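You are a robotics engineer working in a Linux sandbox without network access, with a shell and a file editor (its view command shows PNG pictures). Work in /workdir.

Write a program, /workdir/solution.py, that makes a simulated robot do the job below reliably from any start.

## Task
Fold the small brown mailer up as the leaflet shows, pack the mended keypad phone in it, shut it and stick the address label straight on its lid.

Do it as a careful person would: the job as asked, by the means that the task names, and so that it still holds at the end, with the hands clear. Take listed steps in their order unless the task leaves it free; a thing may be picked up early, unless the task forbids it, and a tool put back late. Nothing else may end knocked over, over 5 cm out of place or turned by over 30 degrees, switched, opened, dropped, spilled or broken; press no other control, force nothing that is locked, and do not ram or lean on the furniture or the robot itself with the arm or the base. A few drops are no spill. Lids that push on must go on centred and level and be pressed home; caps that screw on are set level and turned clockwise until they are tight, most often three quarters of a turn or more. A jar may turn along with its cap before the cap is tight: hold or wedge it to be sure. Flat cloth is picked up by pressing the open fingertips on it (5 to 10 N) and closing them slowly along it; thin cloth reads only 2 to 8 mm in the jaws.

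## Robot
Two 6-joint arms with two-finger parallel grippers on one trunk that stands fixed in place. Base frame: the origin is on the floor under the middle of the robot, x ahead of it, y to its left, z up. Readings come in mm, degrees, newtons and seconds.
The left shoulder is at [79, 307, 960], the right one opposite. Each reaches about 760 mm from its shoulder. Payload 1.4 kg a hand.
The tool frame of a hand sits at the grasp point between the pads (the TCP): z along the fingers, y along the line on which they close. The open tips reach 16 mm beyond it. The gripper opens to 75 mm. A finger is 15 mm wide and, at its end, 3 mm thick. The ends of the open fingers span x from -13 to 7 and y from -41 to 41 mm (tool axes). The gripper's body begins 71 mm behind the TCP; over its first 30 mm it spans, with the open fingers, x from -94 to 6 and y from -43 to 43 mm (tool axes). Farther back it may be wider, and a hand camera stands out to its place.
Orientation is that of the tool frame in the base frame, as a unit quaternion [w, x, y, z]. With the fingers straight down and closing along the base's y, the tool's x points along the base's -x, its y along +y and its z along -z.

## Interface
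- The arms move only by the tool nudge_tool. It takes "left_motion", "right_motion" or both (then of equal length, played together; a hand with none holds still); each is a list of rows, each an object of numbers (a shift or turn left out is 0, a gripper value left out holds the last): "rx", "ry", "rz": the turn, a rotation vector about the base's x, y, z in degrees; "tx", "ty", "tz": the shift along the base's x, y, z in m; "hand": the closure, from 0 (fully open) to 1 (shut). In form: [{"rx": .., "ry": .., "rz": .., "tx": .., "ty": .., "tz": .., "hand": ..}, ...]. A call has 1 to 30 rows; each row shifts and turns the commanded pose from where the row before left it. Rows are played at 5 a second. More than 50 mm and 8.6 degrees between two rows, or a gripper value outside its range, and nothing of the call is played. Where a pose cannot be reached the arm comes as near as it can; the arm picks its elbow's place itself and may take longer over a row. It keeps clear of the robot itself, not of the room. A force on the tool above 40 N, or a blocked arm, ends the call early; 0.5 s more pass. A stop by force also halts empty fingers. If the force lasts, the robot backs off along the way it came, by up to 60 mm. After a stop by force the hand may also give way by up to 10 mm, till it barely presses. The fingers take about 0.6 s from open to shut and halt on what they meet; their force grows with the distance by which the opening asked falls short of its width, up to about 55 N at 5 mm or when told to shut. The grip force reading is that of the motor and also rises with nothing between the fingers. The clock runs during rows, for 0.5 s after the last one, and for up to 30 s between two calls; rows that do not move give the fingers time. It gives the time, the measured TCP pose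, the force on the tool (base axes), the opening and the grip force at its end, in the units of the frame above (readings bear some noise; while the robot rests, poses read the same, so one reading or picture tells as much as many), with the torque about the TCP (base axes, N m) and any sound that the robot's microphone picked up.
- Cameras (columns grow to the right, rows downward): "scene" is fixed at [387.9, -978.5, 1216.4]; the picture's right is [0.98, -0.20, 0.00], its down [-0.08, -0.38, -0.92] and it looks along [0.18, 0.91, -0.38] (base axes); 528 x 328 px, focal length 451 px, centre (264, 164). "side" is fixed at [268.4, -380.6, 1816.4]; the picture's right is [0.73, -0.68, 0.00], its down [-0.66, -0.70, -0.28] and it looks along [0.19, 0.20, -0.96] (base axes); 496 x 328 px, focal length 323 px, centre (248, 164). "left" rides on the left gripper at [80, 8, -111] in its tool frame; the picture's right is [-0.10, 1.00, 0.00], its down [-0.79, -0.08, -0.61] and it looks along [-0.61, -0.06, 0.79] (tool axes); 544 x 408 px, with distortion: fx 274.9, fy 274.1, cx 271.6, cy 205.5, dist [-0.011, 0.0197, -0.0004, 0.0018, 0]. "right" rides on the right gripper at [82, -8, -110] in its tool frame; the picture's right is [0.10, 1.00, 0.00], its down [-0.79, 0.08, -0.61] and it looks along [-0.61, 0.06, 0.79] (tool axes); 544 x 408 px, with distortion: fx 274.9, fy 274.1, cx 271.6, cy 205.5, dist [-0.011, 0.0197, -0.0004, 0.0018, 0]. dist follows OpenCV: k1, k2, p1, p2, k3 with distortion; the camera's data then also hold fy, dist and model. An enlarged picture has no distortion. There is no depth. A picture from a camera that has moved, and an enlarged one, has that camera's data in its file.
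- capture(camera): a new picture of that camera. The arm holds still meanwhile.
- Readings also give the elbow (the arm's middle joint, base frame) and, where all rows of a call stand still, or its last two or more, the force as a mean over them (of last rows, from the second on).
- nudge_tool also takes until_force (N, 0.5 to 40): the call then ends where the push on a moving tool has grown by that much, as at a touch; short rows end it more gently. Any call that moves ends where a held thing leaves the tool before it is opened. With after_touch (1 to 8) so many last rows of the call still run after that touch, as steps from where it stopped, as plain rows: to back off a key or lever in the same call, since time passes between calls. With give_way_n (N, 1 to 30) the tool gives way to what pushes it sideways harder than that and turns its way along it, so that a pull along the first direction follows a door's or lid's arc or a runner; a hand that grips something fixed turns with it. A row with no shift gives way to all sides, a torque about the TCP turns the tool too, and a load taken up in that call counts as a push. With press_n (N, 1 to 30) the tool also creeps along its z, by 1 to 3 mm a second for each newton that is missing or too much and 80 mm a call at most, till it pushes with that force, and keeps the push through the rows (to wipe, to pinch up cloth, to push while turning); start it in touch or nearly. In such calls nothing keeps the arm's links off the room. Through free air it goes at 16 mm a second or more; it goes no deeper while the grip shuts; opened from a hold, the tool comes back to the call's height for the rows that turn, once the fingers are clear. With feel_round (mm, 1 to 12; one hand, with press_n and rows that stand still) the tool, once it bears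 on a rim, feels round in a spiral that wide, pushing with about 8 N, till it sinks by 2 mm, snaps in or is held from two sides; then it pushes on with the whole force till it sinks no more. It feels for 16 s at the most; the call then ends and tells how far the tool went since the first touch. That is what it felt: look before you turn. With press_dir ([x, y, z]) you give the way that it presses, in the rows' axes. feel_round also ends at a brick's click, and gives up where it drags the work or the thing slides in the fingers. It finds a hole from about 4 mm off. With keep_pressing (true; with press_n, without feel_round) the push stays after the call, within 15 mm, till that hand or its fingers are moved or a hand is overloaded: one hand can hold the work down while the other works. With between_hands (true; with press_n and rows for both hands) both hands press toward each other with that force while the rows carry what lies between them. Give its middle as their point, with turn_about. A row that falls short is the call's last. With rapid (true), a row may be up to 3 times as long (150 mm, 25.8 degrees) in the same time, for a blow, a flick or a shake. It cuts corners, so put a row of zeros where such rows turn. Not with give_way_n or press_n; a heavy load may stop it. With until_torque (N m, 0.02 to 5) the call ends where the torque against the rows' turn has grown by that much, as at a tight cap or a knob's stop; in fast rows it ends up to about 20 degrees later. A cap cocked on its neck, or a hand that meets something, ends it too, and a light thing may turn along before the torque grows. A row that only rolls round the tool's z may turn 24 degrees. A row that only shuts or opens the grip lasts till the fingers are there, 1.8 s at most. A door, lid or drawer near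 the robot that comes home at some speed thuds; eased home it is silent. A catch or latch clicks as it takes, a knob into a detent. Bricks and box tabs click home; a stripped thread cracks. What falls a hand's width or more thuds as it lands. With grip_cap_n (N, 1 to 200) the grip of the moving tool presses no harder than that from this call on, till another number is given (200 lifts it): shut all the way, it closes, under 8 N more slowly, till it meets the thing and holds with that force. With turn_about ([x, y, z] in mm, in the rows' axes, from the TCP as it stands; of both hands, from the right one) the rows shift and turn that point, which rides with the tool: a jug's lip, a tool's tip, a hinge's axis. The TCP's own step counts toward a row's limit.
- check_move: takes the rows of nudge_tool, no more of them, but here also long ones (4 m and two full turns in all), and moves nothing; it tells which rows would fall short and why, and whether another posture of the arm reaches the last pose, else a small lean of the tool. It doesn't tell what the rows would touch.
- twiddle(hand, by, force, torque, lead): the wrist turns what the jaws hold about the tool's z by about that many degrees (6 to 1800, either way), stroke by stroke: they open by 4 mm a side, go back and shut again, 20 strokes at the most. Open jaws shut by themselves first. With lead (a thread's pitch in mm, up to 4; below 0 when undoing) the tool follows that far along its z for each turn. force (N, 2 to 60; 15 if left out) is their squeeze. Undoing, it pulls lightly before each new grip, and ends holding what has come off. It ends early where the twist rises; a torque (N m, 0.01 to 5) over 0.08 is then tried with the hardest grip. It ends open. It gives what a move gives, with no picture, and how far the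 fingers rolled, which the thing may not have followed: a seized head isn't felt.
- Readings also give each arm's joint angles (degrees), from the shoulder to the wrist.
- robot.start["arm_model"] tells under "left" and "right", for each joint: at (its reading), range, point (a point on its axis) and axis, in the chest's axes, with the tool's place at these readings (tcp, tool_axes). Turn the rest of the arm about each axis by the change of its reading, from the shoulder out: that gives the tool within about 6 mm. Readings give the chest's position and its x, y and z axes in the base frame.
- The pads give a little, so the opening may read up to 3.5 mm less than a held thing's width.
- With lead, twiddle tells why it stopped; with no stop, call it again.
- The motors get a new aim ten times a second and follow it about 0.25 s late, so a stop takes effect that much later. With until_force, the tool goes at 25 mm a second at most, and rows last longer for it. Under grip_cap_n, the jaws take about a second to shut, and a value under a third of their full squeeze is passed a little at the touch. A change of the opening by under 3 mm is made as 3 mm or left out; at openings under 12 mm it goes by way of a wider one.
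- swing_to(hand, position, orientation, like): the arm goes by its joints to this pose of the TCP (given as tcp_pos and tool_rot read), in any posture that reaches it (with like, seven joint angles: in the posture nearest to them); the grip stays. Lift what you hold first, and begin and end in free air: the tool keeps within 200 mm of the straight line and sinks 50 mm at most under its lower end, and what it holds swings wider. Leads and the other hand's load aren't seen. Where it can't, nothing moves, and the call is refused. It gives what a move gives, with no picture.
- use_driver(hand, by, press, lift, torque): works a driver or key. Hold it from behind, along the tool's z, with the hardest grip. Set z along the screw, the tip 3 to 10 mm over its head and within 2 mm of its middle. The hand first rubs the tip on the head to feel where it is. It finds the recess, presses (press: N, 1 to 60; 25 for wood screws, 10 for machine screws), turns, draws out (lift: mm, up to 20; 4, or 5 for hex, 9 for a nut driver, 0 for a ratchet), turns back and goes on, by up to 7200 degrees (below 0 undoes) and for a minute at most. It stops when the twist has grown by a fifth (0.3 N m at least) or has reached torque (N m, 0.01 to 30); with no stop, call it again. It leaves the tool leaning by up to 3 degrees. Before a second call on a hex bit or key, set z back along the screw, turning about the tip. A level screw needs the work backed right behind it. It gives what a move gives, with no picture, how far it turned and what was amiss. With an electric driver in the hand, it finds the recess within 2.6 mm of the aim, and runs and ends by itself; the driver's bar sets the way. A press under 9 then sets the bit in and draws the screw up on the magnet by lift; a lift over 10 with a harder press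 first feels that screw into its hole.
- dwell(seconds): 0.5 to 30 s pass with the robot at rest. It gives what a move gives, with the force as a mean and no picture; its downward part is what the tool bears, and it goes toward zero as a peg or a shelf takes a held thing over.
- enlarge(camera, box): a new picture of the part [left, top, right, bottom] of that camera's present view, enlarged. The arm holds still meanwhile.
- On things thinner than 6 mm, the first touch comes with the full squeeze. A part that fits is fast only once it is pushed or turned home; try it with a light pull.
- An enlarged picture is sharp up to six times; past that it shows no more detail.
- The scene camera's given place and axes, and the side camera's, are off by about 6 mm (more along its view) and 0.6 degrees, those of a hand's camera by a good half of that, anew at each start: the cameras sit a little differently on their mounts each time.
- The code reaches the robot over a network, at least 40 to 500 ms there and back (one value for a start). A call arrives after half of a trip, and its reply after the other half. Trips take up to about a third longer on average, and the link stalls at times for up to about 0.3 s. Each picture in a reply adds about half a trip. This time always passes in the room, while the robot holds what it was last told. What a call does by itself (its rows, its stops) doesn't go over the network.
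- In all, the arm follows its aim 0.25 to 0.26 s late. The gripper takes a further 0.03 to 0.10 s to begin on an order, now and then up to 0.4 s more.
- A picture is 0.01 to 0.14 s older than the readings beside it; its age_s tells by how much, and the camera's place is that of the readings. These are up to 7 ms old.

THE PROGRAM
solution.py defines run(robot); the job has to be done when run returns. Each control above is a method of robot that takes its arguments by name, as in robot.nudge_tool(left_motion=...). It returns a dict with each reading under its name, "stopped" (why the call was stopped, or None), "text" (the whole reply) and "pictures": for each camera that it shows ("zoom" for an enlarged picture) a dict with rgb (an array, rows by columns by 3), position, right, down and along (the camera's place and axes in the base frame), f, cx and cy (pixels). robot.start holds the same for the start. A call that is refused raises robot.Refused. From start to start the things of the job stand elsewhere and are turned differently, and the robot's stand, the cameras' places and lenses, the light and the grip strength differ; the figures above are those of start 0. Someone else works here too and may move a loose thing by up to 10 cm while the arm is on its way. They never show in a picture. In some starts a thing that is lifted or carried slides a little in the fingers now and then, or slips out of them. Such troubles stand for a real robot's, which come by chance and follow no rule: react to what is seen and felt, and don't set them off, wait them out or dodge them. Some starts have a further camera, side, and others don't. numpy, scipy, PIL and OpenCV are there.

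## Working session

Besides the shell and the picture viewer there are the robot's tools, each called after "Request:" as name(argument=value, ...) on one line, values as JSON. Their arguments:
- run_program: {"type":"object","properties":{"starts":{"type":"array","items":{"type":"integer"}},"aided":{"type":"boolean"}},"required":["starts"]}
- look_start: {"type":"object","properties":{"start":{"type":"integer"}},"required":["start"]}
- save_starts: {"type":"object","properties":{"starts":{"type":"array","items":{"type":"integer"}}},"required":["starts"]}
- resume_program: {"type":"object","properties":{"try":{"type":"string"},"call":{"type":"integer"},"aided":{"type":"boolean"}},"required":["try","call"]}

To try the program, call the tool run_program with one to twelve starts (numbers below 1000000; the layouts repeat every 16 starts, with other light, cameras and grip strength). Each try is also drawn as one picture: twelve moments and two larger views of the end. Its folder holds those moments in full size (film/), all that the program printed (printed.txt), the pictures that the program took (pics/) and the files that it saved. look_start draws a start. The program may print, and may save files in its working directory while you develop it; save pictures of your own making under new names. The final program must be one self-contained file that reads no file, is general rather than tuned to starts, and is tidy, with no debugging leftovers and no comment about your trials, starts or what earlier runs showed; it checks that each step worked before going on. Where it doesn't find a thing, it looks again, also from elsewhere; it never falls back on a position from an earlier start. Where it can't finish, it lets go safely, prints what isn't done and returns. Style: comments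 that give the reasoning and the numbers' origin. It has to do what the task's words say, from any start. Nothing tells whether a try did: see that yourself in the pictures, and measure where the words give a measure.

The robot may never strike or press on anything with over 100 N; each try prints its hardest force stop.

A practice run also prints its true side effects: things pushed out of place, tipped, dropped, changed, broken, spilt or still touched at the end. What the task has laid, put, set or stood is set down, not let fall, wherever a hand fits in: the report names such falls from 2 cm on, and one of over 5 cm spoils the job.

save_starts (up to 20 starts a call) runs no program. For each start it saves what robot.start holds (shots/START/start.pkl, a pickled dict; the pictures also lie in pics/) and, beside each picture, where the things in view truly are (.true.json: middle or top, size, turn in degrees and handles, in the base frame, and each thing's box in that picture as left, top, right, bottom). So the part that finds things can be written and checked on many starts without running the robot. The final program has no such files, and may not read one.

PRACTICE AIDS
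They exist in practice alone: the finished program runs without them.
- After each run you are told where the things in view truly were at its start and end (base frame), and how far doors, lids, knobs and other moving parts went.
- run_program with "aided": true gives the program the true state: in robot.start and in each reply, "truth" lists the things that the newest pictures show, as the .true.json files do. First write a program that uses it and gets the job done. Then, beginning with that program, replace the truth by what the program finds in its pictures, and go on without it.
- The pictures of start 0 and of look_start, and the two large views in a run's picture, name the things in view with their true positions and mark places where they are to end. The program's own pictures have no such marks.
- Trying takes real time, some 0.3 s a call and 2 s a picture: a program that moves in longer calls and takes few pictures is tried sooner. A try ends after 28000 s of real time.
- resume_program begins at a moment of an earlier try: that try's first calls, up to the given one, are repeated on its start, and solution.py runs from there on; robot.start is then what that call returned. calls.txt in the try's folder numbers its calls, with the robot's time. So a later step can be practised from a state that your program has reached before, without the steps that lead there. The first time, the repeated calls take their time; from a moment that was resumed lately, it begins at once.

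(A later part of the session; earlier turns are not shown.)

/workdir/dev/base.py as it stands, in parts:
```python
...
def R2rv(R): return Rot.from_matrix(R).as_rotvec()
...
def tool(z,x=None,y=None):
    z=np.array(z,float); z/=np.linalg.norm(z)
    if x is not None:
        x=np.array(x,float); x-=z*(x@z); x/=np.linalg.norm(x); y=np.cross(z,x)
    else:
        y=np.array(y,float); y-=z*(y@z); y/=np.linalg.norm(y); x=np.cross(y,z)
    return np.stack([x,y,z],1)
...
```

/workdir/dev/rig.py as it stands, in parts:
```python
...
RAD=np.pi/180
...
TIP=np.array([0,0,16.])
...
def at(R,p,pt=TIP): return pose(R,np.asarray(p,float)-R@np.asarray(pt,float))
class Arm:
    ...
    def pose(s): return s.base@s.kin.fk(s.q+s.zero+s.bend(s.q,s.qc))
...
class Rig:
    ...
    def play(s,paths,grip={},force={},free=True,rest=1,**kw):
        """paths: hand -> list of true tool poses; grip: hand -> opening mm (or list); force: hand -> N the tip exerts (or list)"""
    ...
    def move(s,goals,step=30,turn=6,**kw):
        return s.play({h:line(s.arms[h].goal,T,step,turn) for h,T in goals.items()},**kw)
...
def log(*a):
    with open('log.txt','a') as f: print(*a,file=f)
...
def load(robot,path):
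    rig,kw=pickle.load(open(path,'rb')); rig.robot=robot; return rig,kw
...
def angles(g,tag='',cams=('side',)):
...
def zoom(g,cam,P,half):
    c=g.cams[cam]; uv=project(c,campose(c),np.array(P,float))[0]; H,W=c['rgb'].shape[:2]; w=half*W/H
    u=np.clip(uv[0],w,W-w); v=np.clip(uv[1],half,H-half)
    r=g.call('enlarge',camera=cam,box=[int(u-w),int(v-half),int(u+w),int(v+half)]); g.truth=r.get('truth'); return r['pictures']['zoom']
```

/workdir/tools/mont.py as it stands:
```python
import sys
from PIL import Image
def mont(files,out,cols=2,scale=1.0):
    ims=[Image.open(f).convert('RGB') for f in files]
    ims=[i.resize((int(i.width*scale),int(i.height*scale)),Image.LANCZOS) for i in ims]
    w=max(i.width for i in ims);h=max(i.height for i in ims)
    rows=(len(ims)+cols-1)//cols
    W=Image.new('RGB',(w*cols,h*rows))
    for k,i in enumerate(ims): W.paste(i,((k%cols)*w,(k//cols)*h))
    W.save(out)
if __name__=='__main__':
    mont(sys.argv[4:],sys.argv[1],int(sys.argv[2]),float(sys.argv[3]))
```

```bash
cd /workdir; D=$(ls -d runs/* | tail -1); echo $D; cat $D/log.txt; sed -n 30,40p runs/006_start10/calls.txt; wc -l $D/calls.txt;  python3 tools/mont.py view/a.png 3 1 $(ls $D/pics/*zoom.png)
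```

```text
runs/007_start10
hold [-51.8   8.5   1.3] [-2.4  1.8 10. ]
down [  49.5 -114.2   -0.7] [-1.5 -0.2  9.4]
edge [  48.3 -105.6   -0.4] [-6.  -3.8  5.4]
   [ #43] ([401.0, 28.0, 741.0], -82.0, 0)  | seen 12
5 [  50.  -101.8    1.2] [ 43.4 -86.7  10. ] [-0.3  0.6 -2.9]
   [ #46] ([403.0, 28.0, 741.0], -81.0, 0)  | seen 12
10 [  50.  -101.3    5.3] [ 40.9 -86.5  12. ] [-0.3 -0.4 -3.3]
   [ #49] ([403.0, 28.0, 741.0], -81.0, 0)  | seen 12
15 [  50.  -100.4    9.4] [ 37.8 -83.2  16.9] [ 0.5  0.  -2.9]
   [ #52] ([403.0, 28.0, 741.0], -81.0, 0)  | seen 12
20 [ 50.  -99.1  13.4] [ 39.6 -80.8  22.2] [-0.2 -0.7 -3.4]
   [ #55] ([403.0, 28.0, 741.0], -81.0, 0)  | seen 12
30 [ 50.  -95.6  21. ] [ 44.4 -88.1  22.9] [-1.3  0.7 -3. ]
   [ #58] ([403.0, 28.0, 741.0], -81.0, 0)  | seen 12
45 [ 50.  -87.9  30.9] [ 44.  -81.4  33.4] [-1.8 -0.2 -3.2]
   [ #61] ([403.0, 28.0, 741.0], -81.0, 0)  | seen 12
60 [ 50.  -78.   38.6] [ 43.9 -70.6  41.9] [-1.5 -0.8 -3. ]
   [ #64] ([403.0, 28.0, 741.0], -81.0, 0)  | seen 12
   [ #66] ([403.0, 28.0, 741.0], -81.0, 0)  | seen 12
30 43.4 s capture
31 45.9 s nudge_tool
32 46.0 s capture
33 47.0 s nudge_tool
34 50.4 s nudge_tool
35 54.2 s nudge_tool
36 55.9 s nudge_tool
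37 56.9 s nudge_tool
38 57.9 s nudge_tool
39 58.9 s nudge_tool
40 59.9 s nudge_tool
66 runs/007_start10/calls.txt
```

View /workdir/view/a.png

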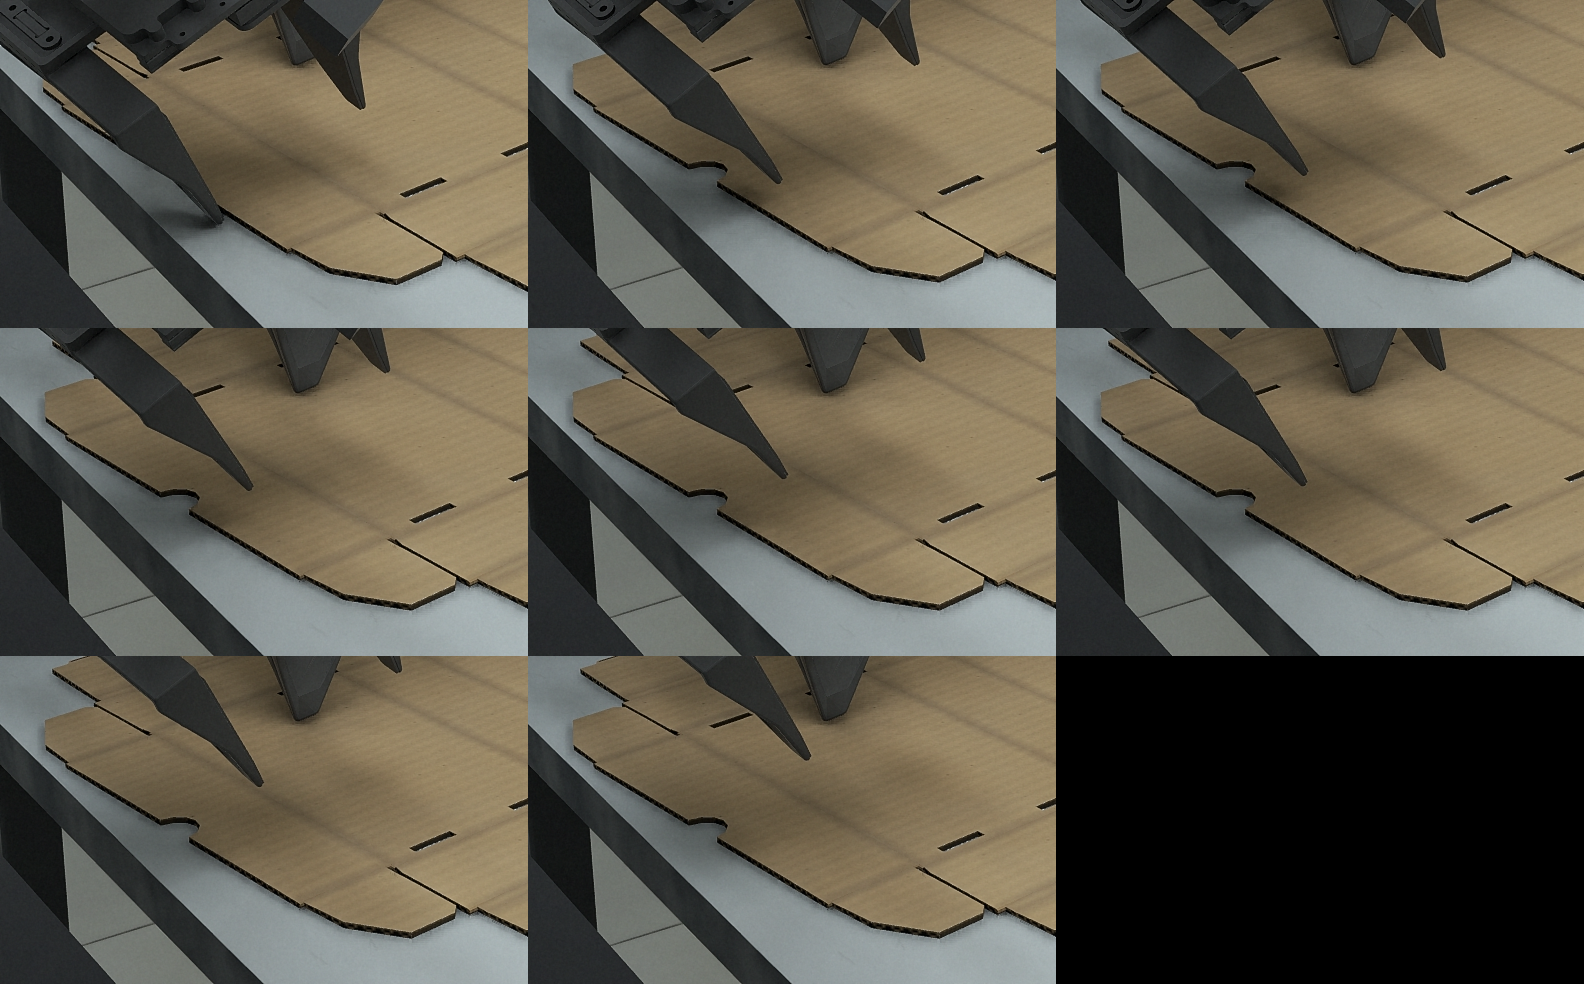

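```bash
cd /workdir; cat > dev/ex.py <<'E'
from rig import *
def begin(robot,run,ck,start):
    g,kw=load(robot,f'/workdir/runs/{run}/ck_{ck}.pkl')
    g.cams={k:v for k,v in pickle.load(open(f'/workdir/shots/{start}/start.pkl','rb'))['pictures'].items() if k not in HANDS}
    return g,kw
E
cat > tools/last.sh <<'E'
#!/bin/bash
# usage: last.sh [pattern] [cols] [scale]
cd /workdir; D=$(ls -d runs/* | tail -1); echo $D; cat $D/log.txt; tail -5 $D/printed.txt
[ -n "$1" ] && python3 tools/mont.py view/a.png ${2:-3} ${3:-1} $(ls $D/pics/*$1.png | grep -v '/000_')
exit 0
E
chmod +x tools/last.sh
cat > solution.py <<'E'
import sys; sys.path.insert(0,'/workdir/dev')
from ex import *
def run(robot):
    g,kw=begin(robot,'006_start10','cal',10); M=kw['M']; Rm=M[:3,:3]
    def P(R,p,pt=TIP): return M@at(R,p,pt)
    def tip(h,pt=TIP): return app(inv(M)@g.arms[h].pose(),pt)
    a=g.right;h='right'
    def RR(t):
        R=tool([0,np.sin(t*RAD),-np.cos(t*RAD)],y=[0,1,0])
        return R if R[0,0]>0 else R@np.diag([-1,-1,1])
    sg=np.sign(RR(0)[1,1])
    def inner(w): return np.array([0,sg*w/2,16])
    def show(tag):
        w=a.width; log(tag,'inner',tip(h,inner(w)),'outer',tip(h,inner(-w)),'w',w,a.force,g.last['right_grip_force'],R2rv((inv(M)@a.pose())[:3,:3]@RR(0).T)/RAD)
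        zoom(g,'scene',app(M,[40,-80,20]),35); angles(g)
    g.move({h:P(RR(3),[40,-38,50],inner(75))},grip={h:75})
    g.move({h:P(RR(3),[40,-38,4],inner(75))},step=12)
    g.move({h:P(RR(3),[40,-38,-1],inner(75))},step=4,free=False,force={h:[0,0,-6]}); show('down')
    g.play({h:[a.goal]*5},grip={h:[71,67,63,59,55]},free=False,force={h:[0,0,-6]}); show('closed')
    for t,w in ((-3,52),(-9,49),(-15,46),(-21,43),(-21,35),(-15,25)):
        g.move({h:P(RR(t),[40,-38-(75-w)/2*0.6,-1],inner(w))},turn=2,grip={h:w},free=False,force={h:[0,0,-6]}); show('tilt %d'%t)
    g.play({h:[a.goal]*3},grip={h:70},free=False); show('open')
E
```

```text
(no output)
```

Request:
resume_program(try="006_start10", call=34, aided=true)

```text
start 10: the program ran to its end; ended at 72 s after 29 calls; force stops 0; side effects: post box is still touched; picture: runs/008_start10/film.png
truly, at the start (base frame, mm): small brown mailer middle [401.0, 29.0, 741.0], turned -82.0 degrees; mended keypad phone middle [525.0, 246.0, 748.0], turned -43.0 degrees; small brown mailer inside top [405.0, 29.0, 743.0], turned -82.0 degrees; address label middle [524.0, -251.0, 815.0], turned -97.0 degrees; small brown mailer left inner wall middle [376.0, 199.0, 741.0], turned to 0.0 degrees (shut 90.0, open 0.0); small brown mailer left wall top middle [380.0, 172.0, 741.0], turned to 0.0 degrees (shut 90.0, open 0.0); label feeder middle [562.0, -256.0, 777.0], turned -97.0 degrees; small brown mailer left front ear middle [309.0, 130.0, 741.0], turned to -0.0 degrees (shut 90.0, open 0.0); small brown mailer left outer wall middle [384.0, 145.0, 741.0], turned to 0.0 degrees (shut 90.0, open 0.0); small brown mailer right inner wall middle [425.0, -141.0, 741.0], turned to 0.0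 degrees (shut 90.0, open 0.0); small brown mailer right front ear middle [341.0, -94.0, 741.0], turned to -0.0 degrees (shut 90.0, open 0.0); small brown mailer right wall top middle [421.0, -115.0, 741.0], turned to 0.0 degrees (shut 90.0, open 0.0); small brown mailer left back ear middle [461.0, 151.0, 741.0], turned to 0.0 degrees (shut 90.0, open 0.0)
truly, at the end (base frame, mm): small brown mailer middle [407.0, 30.0, 742.0], turned -81.0 degrees; mended keypad phone middle [525.0, 246.0, 748.0], turned -43.0 degrees; small brown mailer inside top [411.0, 31.0, 743.0], turned -81.0 degrees; address label middle [524.0, -251.0, 815.0], turned -97.0 degrees; small brown mailer front wall middle [331.0, 18.0, 742.0], turned to 0.2 degrees (shut 90.0, open 0.0); small brown mailer right front ear middle [349.0, -93.0, 742.0], turned to 0.0 degrees (shut 90.0, open 0.0); small brown mailer right outer wall middle [425.0, -86.0, 742.0], turned to 0.0 degrees (shut 90.0, open 0.0); small brown mailer right wall top middle [429.0, -113.0, 742.0], turned to 0.0 degrees (shut 90.0, open 0.0); small brown mailer left front ear middle [315.0, 130.0, 742.0], turned to 0.0 degrees (shut 90.0, open 0.0); small brown mailer right inner wall middle [433.0, -140.0, 742.0], turned to 0.0 degrees (shut 90.0, open 0.0); small brown mailer back wall middle [485.0, 42.0, 742.0], turned to -0.0 degrees (shut 90.0, open 0.0); small brown mailer right back ear middle [500.0, -70.0, 742.0], turned to 0.0 degrees (shut 90.0, open 0.0); small brown mailer left outer wall middle [390.0, 146.0, 742.0], turned to 0.1 degrees (shut 90.0, open 0.0); small brown mailer left wall top middle [386.0, 173.0, 742.0], turned to -0.0 degrees (shut 90.0, open 0.0); small brown mailer left back ear middle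 [466.0, 154.0, 742.0], turned to 0.0 degrees (shut 90.0, open 0.0); small brown mailer left inner wall middle [382.0, 200.0, 742.0], turned to -0.0 degrees (shut 90.0, open 0.0)
truly, parts that move: small brown mailer left inner wall turns from 90 (shut) to 0 (open) degrees: 0 at the start, 0 to 0 on the way, -0 at the end; small brown mailer left wall top turns from 90 (shut) to 0 (open) degrees: 0 at the start, 0 to 0 on the way, -0 at the end; small brown mailer left front ear turns from 90 (shut) to 0 (open) degrees: -0 at the start, -0 to -0 on the way, 0 at the end; small brown mailer left outer wall turns from 90 (shut) to 0 (open) degrees: 0 at the start, 0 to 0.1 on the way, 0.1 at the end; small brown mailer right inner wall turns from 90 (shut) to 0 (open) degrees: 0 at the start, 0 to 0 on the way, 0 at the end; small brown mailer right front ear turns from 90 (shut) to 0 (open) degrees: -0 at the start, -0 to -0 on the way, 0 at the end; small brown mailer right wall top turns from 90 (shut) to 0 (open) degrees: 0 at the start, 0 to 0 on the way, 0 at the end; small brown mailer left back ear turns from 90 (shut) to 0 (open) degrees: 0 at the start, 0 to 0 on the way, 0 at the end
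```

```bash
/workdir/tools/last.sh zoom
```

```text
runs/008_start10
down inner [ 40.6 -38.7   1.3] outer [  40.6 -113.5   -2.5] w 74.9 [ 0.8  1.5 12. ] 0.1 [ 2.8 -0.1 -0.1]
   [ #39] ([401.0, 29.0, 741.0], -82.0, 0)  | seen 12
closed inner [ 41.1 -50.7   0. ] outer [  40.9 -105.5   -2.6] w 54.9 [-1.2  0.3 11.1] 1.4 [ 2.7 -0.3 -0.2]
   [ #42] ([397.0, 28.0, 742.0], -82.0, 0)  | seen 12
tilt -3 inner [ 40.3 -51.6   0.1] outer [  40.2 -104.3    3.6] w 52.8 [-5.8 -4.5  8.4] 4.2 [-3.8 -1.4 -0.1]
   [ #45] ([397.0, 28.0, 741.0], -82.0, 0) fwall=7 | seen 12
tilt -9 inner [ 40.  -53.7   0.3] outer [  39.9 -101.5    8.5] w 48.5 [-5.6 -4.2  7.8] 0.0 [-9.7 -0.7  0. ]
   [ #48] ([399.0, 28.0, 742.0], -82.0, 0)  | seen 12
tilt -15 inner [ 39.6 -54.1   0.3] outer [ 39.7 -97.7  12.7] w 45.3 [-6.6 -4.7  7.7] 0.1 [-15.8  -0.9   0.3]
   [ #51] ([399.0, 29.0, 742.0], -82.0, 0)  | seen 12
tilt -21 inner [ 39.4 -54.1   0.8] outer [ 39.5 -93.1  16.4] w 42.0 [-7.7 -5.9  7. ] 0.2 [-21.7  -0.9   0.3]
   [ #54] ([398.0, 29.0, 742.0], -82.0, 0)  | seen 12
tilt -21 inner [ 38.6 -55.7   0.4] outer [ 38.9 -87.9  13.1] w 34.6 [-5.1 -4.1  8.1] 0.0 [-21.5  -0.5   0.5]
   [ #57] ([397.0, 29.0, 742.0], -82.0, 0)  | seen 12
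tilt -15 inner [ 38.3 -56.8   1.1] outer [ 38.3 -80.1   7.7] w 24.3 [4.8 4.1 4.5] 0.0 [-15.8   0.    0.1]
   [ #60] ([396.0, 29.0, 742.0], -82.0, 0)  | seen 12
open inner [ 38.6 -42.2   1.5] outer [  38.2 -109.2   21.1] w 69.8 [3.7 6.6 2.5] 0.0 [-16.3  -0.5  -0.3]
   [ #63] ([407.0, 30.0, 742.0], -81.0, 0)  | seen 12
```

View /workdir/view/a.png

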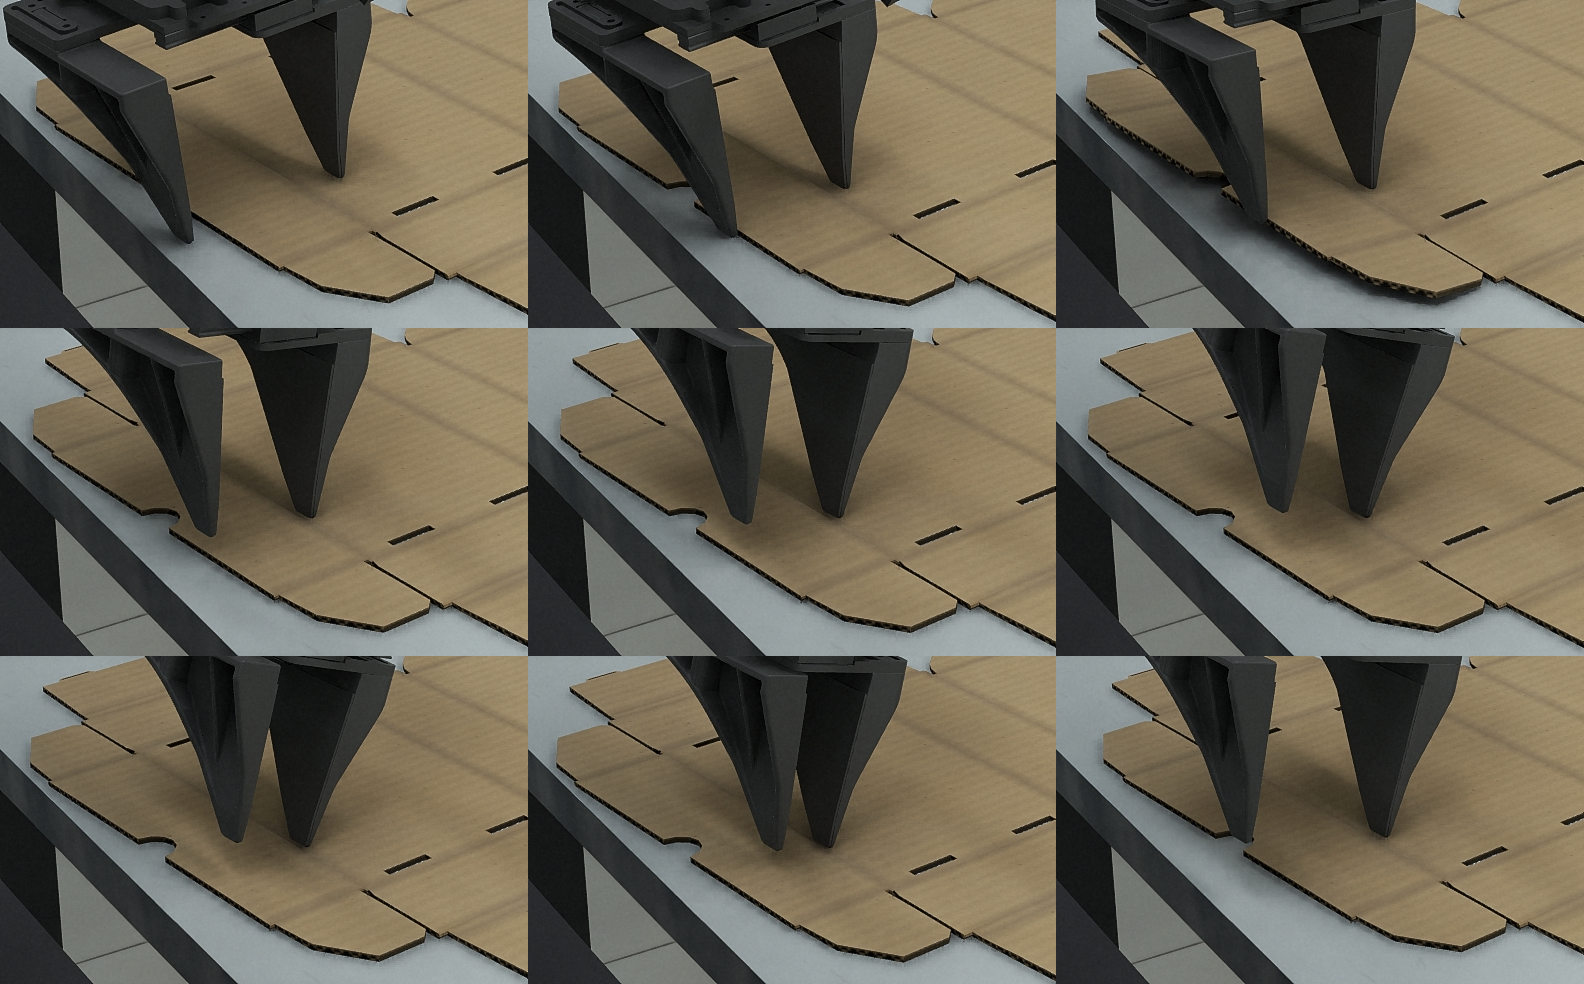

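```bash
cd /workdir; ls; ls dev tools runs; cat dev/base.py; cat dev/blank.py
```

```text
dev
pics
runs
shots
solution.py
start0
tools
view
dev:
__pycache__
base.py
blank.py
ex.py
rig.py

runs:
002_start5
003_start5
004_start0
005_start10
005_start13
005_start14
006_start10
007_start10
008_start10

tools:
fitarm.py
fitarm2.py
fitarm3.py
fric.py
last.sh
mont.py
outl.py
pnp.py
rect.py
import numpy as np, cv2, time, pickle
from scipy.spatial.transform import Rotation as Rot
np.set_printoptions(precision=1,suppress=True,linewidth=200)
HANDS=('left','right')
def rot(axis,deg):
    a=np.asarray(axis,float); return cv2.Rodrigues(a/np.linalg.norm(a)*np.radians(deg))[0]
def rv2R(v): return cv2.Rodrigues(np.asarray(v,float))[0]
def R2rv(R): return Rot.from_matrix(R).as_rotvec()
def pose(R=None,p=(0,0,0)):
    T=np.eye(4); T[:3,3]=p
    if R is not None: T[:3,:3]=R
    return T
def inv(T): return pose(T[:3,:3].T,-T[:3,:3].T@T[:3,3])
def app(T,P): return np.asarray(P,float)@T[:3,:3].T+T[:3,3]
def q2R(q): return Rot.from_quat([q[1],q[2],q[3],q[0]]).as_matrix()
def read_pose(r,h): return pose(q2R(r[h+'_tool_rot']),r[h+'_tcp_pos'])
def diff(A,B): return np.r_[A[:3,3]-B[:3,3],R2rv(A[:3,:3]@B[:3,:3].T)]
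def pd(d): return np.r_[d[:3],np.degrees(d[3:])]
DOWN=np.diag([-1.,1,-1])
IDX=[0,1,3,4,5,6]
class Kin:
    def __init__(s,m):
        s.at=np.radians(m['at'])[IDX]; s.lim=np.radians(m['range'])[IDX]
        s.pt=np.array(m['point'])[IDX]+[0,0,960]; s.ax=np.array(m['axis'])[IDX]; s.ax/=np.linalg.norm(s.ax,axis=1)[:,None]
        s.T0=pose(Rot.from_matrix(np.array(m['tool_axes']).T).as_matrix(),np.array(m['tcp'])+[0,0,960])
    def chain(s,q):
        R=np.eye(3);p=np.zeros(3);pts=np.empty((6,3));axs=np.empty((6,3));Ts=[]
        for i in range(6):
            pts[i]=R@s.pt[i]+p;axs[i]=R@s.ax[i]
            R=R@rv2R(s.ax[i]*(q[i]-s.at[i])); p=pts[i]-R@s.pt[i]; Ts.append(pose(R,p))
        return Ts[-1]@s.T0,pts,axs,Ts
    def fk(s,q): return s.chain(q)[0]
    def jac(s,q):
        T,pts,axs,_=s.chain(q); return T,np.vstack([np.cross(axs,T[:3,3]-pts).T,axs.T])
    def ik(s,T,q,iters=40,clip=True):
        W=np.array([1,1,1,200,200,200.]); q=np.array(q,float)
        for _ in range(iters):
            Tq,J=s.jac(q); e=diff(T,Tq)*W
            if np.abs(e).max()<0.01: break
            J=J*W[:,None]; dq=np.linalg.solve(J.T@J+np.eye(6)*10,J.T@e)
            q=q+dq*min(1,0.4/np.abs(dq).max())
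            if clip: q=np.clip(q,s.lim[:,0],s.lim[:,1])
        return q,np.linalg.norm(diff(T,s.fk(q))*W)
def read_q(r,h): return np.radians(r[h+'_joint angles'])[IDX]
def tool(z,x=None,y=None):
    z=np.array(z,float); z/=np.linalg.norm(z)
    if x is not None:
        x=np.array(x,float); x-=z*(x@z); x/=np.linalg.norm(x); y=np.cross(z,x)
    else:
        y=np.array(y,float); y-=z*(y@z); y/=np.linalg.norm(y); x=np.cross(y,z)
    return np.stack([x,y,z],1)
def campose(c): return pose(Rot.from_matrix(np.stack([c['right'],c['down'],c['along']],1)).as_matrix(),c['position'])
def project(c,T,P):
    d=app(inv(T),P); x=d[...,0]/d[...,2]; y=d[...,1]/d[...,2]
    if 'dist' in c:
        k1,k2,p1,p2,k3=c['dist']; r2=np.minimum(x*x+y*y,3); k=1+k1*r2+k2*r2*r2+k3*r2**3
        x,y=x*k+2*p1*x*y+p2*(r2+2*x*x), y*k+p1*(r2+2*y*y)+2*p2*x*y
    return np.stack([c['f']*x+c['cx'],c.get('fy',c['f'])*y+c['cy']],-1),d[...,2]
from base import *
from scipy.optimize import least_squares
# right half of the outline, from the front notch to the tuck flap's middle
HALF=[(0,-91.1),(5.6,-92.6),(9.6,-96.6),(11.1,-102),(90.8,-102),(90.8,-100),(114,-98.4),(140,-84.4),(140,-60.5),(137,-57.3),
      (137,-55.1),(142,-55.1),(142,-51.6),(194.3,-48.5),(194.3,-38),(196.4,-36.5),(196.4,-20.5),(194.3,-19),(194.3,19),(196.4,20.5),(196.4,36.5),(194.3,38),(194.3,48.5),(142,51.6),(142,55.1),(137,55.1),
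      (137,57.3),(140,60.5),(140,84.4),(114,98.4),(90.8,100),(90.8,101.5),(83,101.5),(83,105.5),(89,106.8),(100,113.9),(109.6,126.3),(116.4,139.3),(121,149.3),(121,186.5),(82.4,200.2),(82.4,206.3),(77.5,206.3),(77.5,228.5),(75.2,235.8),(70.8,242),(64.6,246.2),(57.5,248.4),(0,248.4)]
OUT=np.array(HALF+[(-x,y) for x,y in HALF[-2:0:-1]])
def samples(poly,step=4,closed=True):
    P=[];N=[]
    for a,b in zip(poly,np.roll(poly,-1,0)):
        L=np.linalg.norm(b-a)
        if L<5: continue
        t=(b-a)/L; n=max(1,int(L/step))
        for k in range(n): P.append(a+(b-a)*(k+.5)/n);N.append([t[1],-t[0]])
    return np.array(P),np.array(N)
def brown(rgb):
    f=rgb.astype(np.float32)+4
    return np.log(f[...,0]/f[...,2])
def bil(img,uv):
    return cv2.remap(img,uv[...,0].astype(np.float32),uv[...,1].astype(np.float32),cv2.INTER_LINEAR,borderMode=cv2.BORDER_REPLICATE)
def fit_cam(c,Tc,off=0.5,ret=False,outline=None):
    """Tc: camera pose in the blank frame (top face z=0)"""
    P,N=samples(OUT if outline is None else outline); P3=np.c_[P,0*P[:,0]]; Q3=np.c_[P+N,0*P[:,0]]; T3=np.c_[P+N[:,::-1]*[-1,1],0*P[:,0]]
    rgb=c['rgb'].astype(np.float32); H,W=rgb.shape[:2]
    B=cv2.GaussianBlur(brown(c['rgb']),(0,0),0.7); lum=cv2.GaussianBlur(rgb.mean(2),(0,0),1)
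    dark=cv2.morphologyEx((rgb.max(2)<60).astype(np.uint8),cv2.MORPH_OPEN,np.ones((5,5))); dark=cv2.dilate(dark,np.ones((9,9))).astype(np.float32)
    D=cv2.GaussianBlur(rgb[...,0]-rgb[...,2],(0,0),0.6)
    for rng_ in (40,25,12,6,4,3,3):
        uv,z=project(c,Tc,P3); t=project(c,Tc,T3)[0]-uv; t/=np.linalg.norm(t,axis=1)[:,None]; n=t[:,::-1]*[1,-1]
        n*=np.sign(((project(c,Tc,Q3)[0]-uv)*n).sum(1))[:,None]
        ok=(z>20)&(uv[:,0]>4)&(uv[:,0]<W-4)&(uv[:,1]>4)&(uv[:,1]<H-4)
        s=np.arange(-rng_-1,rng_+1.01,0.25); pts=uv[:,None]+s[None,:,None]*n[:,None]-off
        pr=bil(D,pts); g=(pr[:,:-8]-pr[:,8:]); g=g*(bil(dark,pts)[:,4:-4]<0.5); sm=s[4:-4]
        k=g.argmax(1); gm=g.max(1); w=np.clip(g-0.6*gm[:,None],0,None)*(np.abs(sm[None]-sm[k][:,None])<2.5); d=(w*sm).sum(1)/(w.sum(1)+1e-9)
        ok&=(gm>12)&(bil(dark,(uv+d[:,None]*n)[None])[0]<0.1)
        tgt=uv+d[:,None]*n
        def res(x): return ((project(c,Tc@pose(rv2R(x[3:]/200),x[:3]),P3[ok])[0]-tgt[ok])*n[ok]).sum(1)
        r=least_squares(res,np.zeros(6),loss='cauchy',f_scale=max(0.4,rng_/8))
        Tc=Tc@pose(rv2R(r.x[3:]/200),r.x[:3])
    e=res(r.x*0)
    fit_cam.info=r.jac.T@r.jac
    if ret: return Tc,P[ok],N[ok],e,np.abs(((project(c,Tc,Q3)[0]-uv)*n).sum(1))[ok]
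    return Tc,np.median(np.abs(e)),ok.sum()
```

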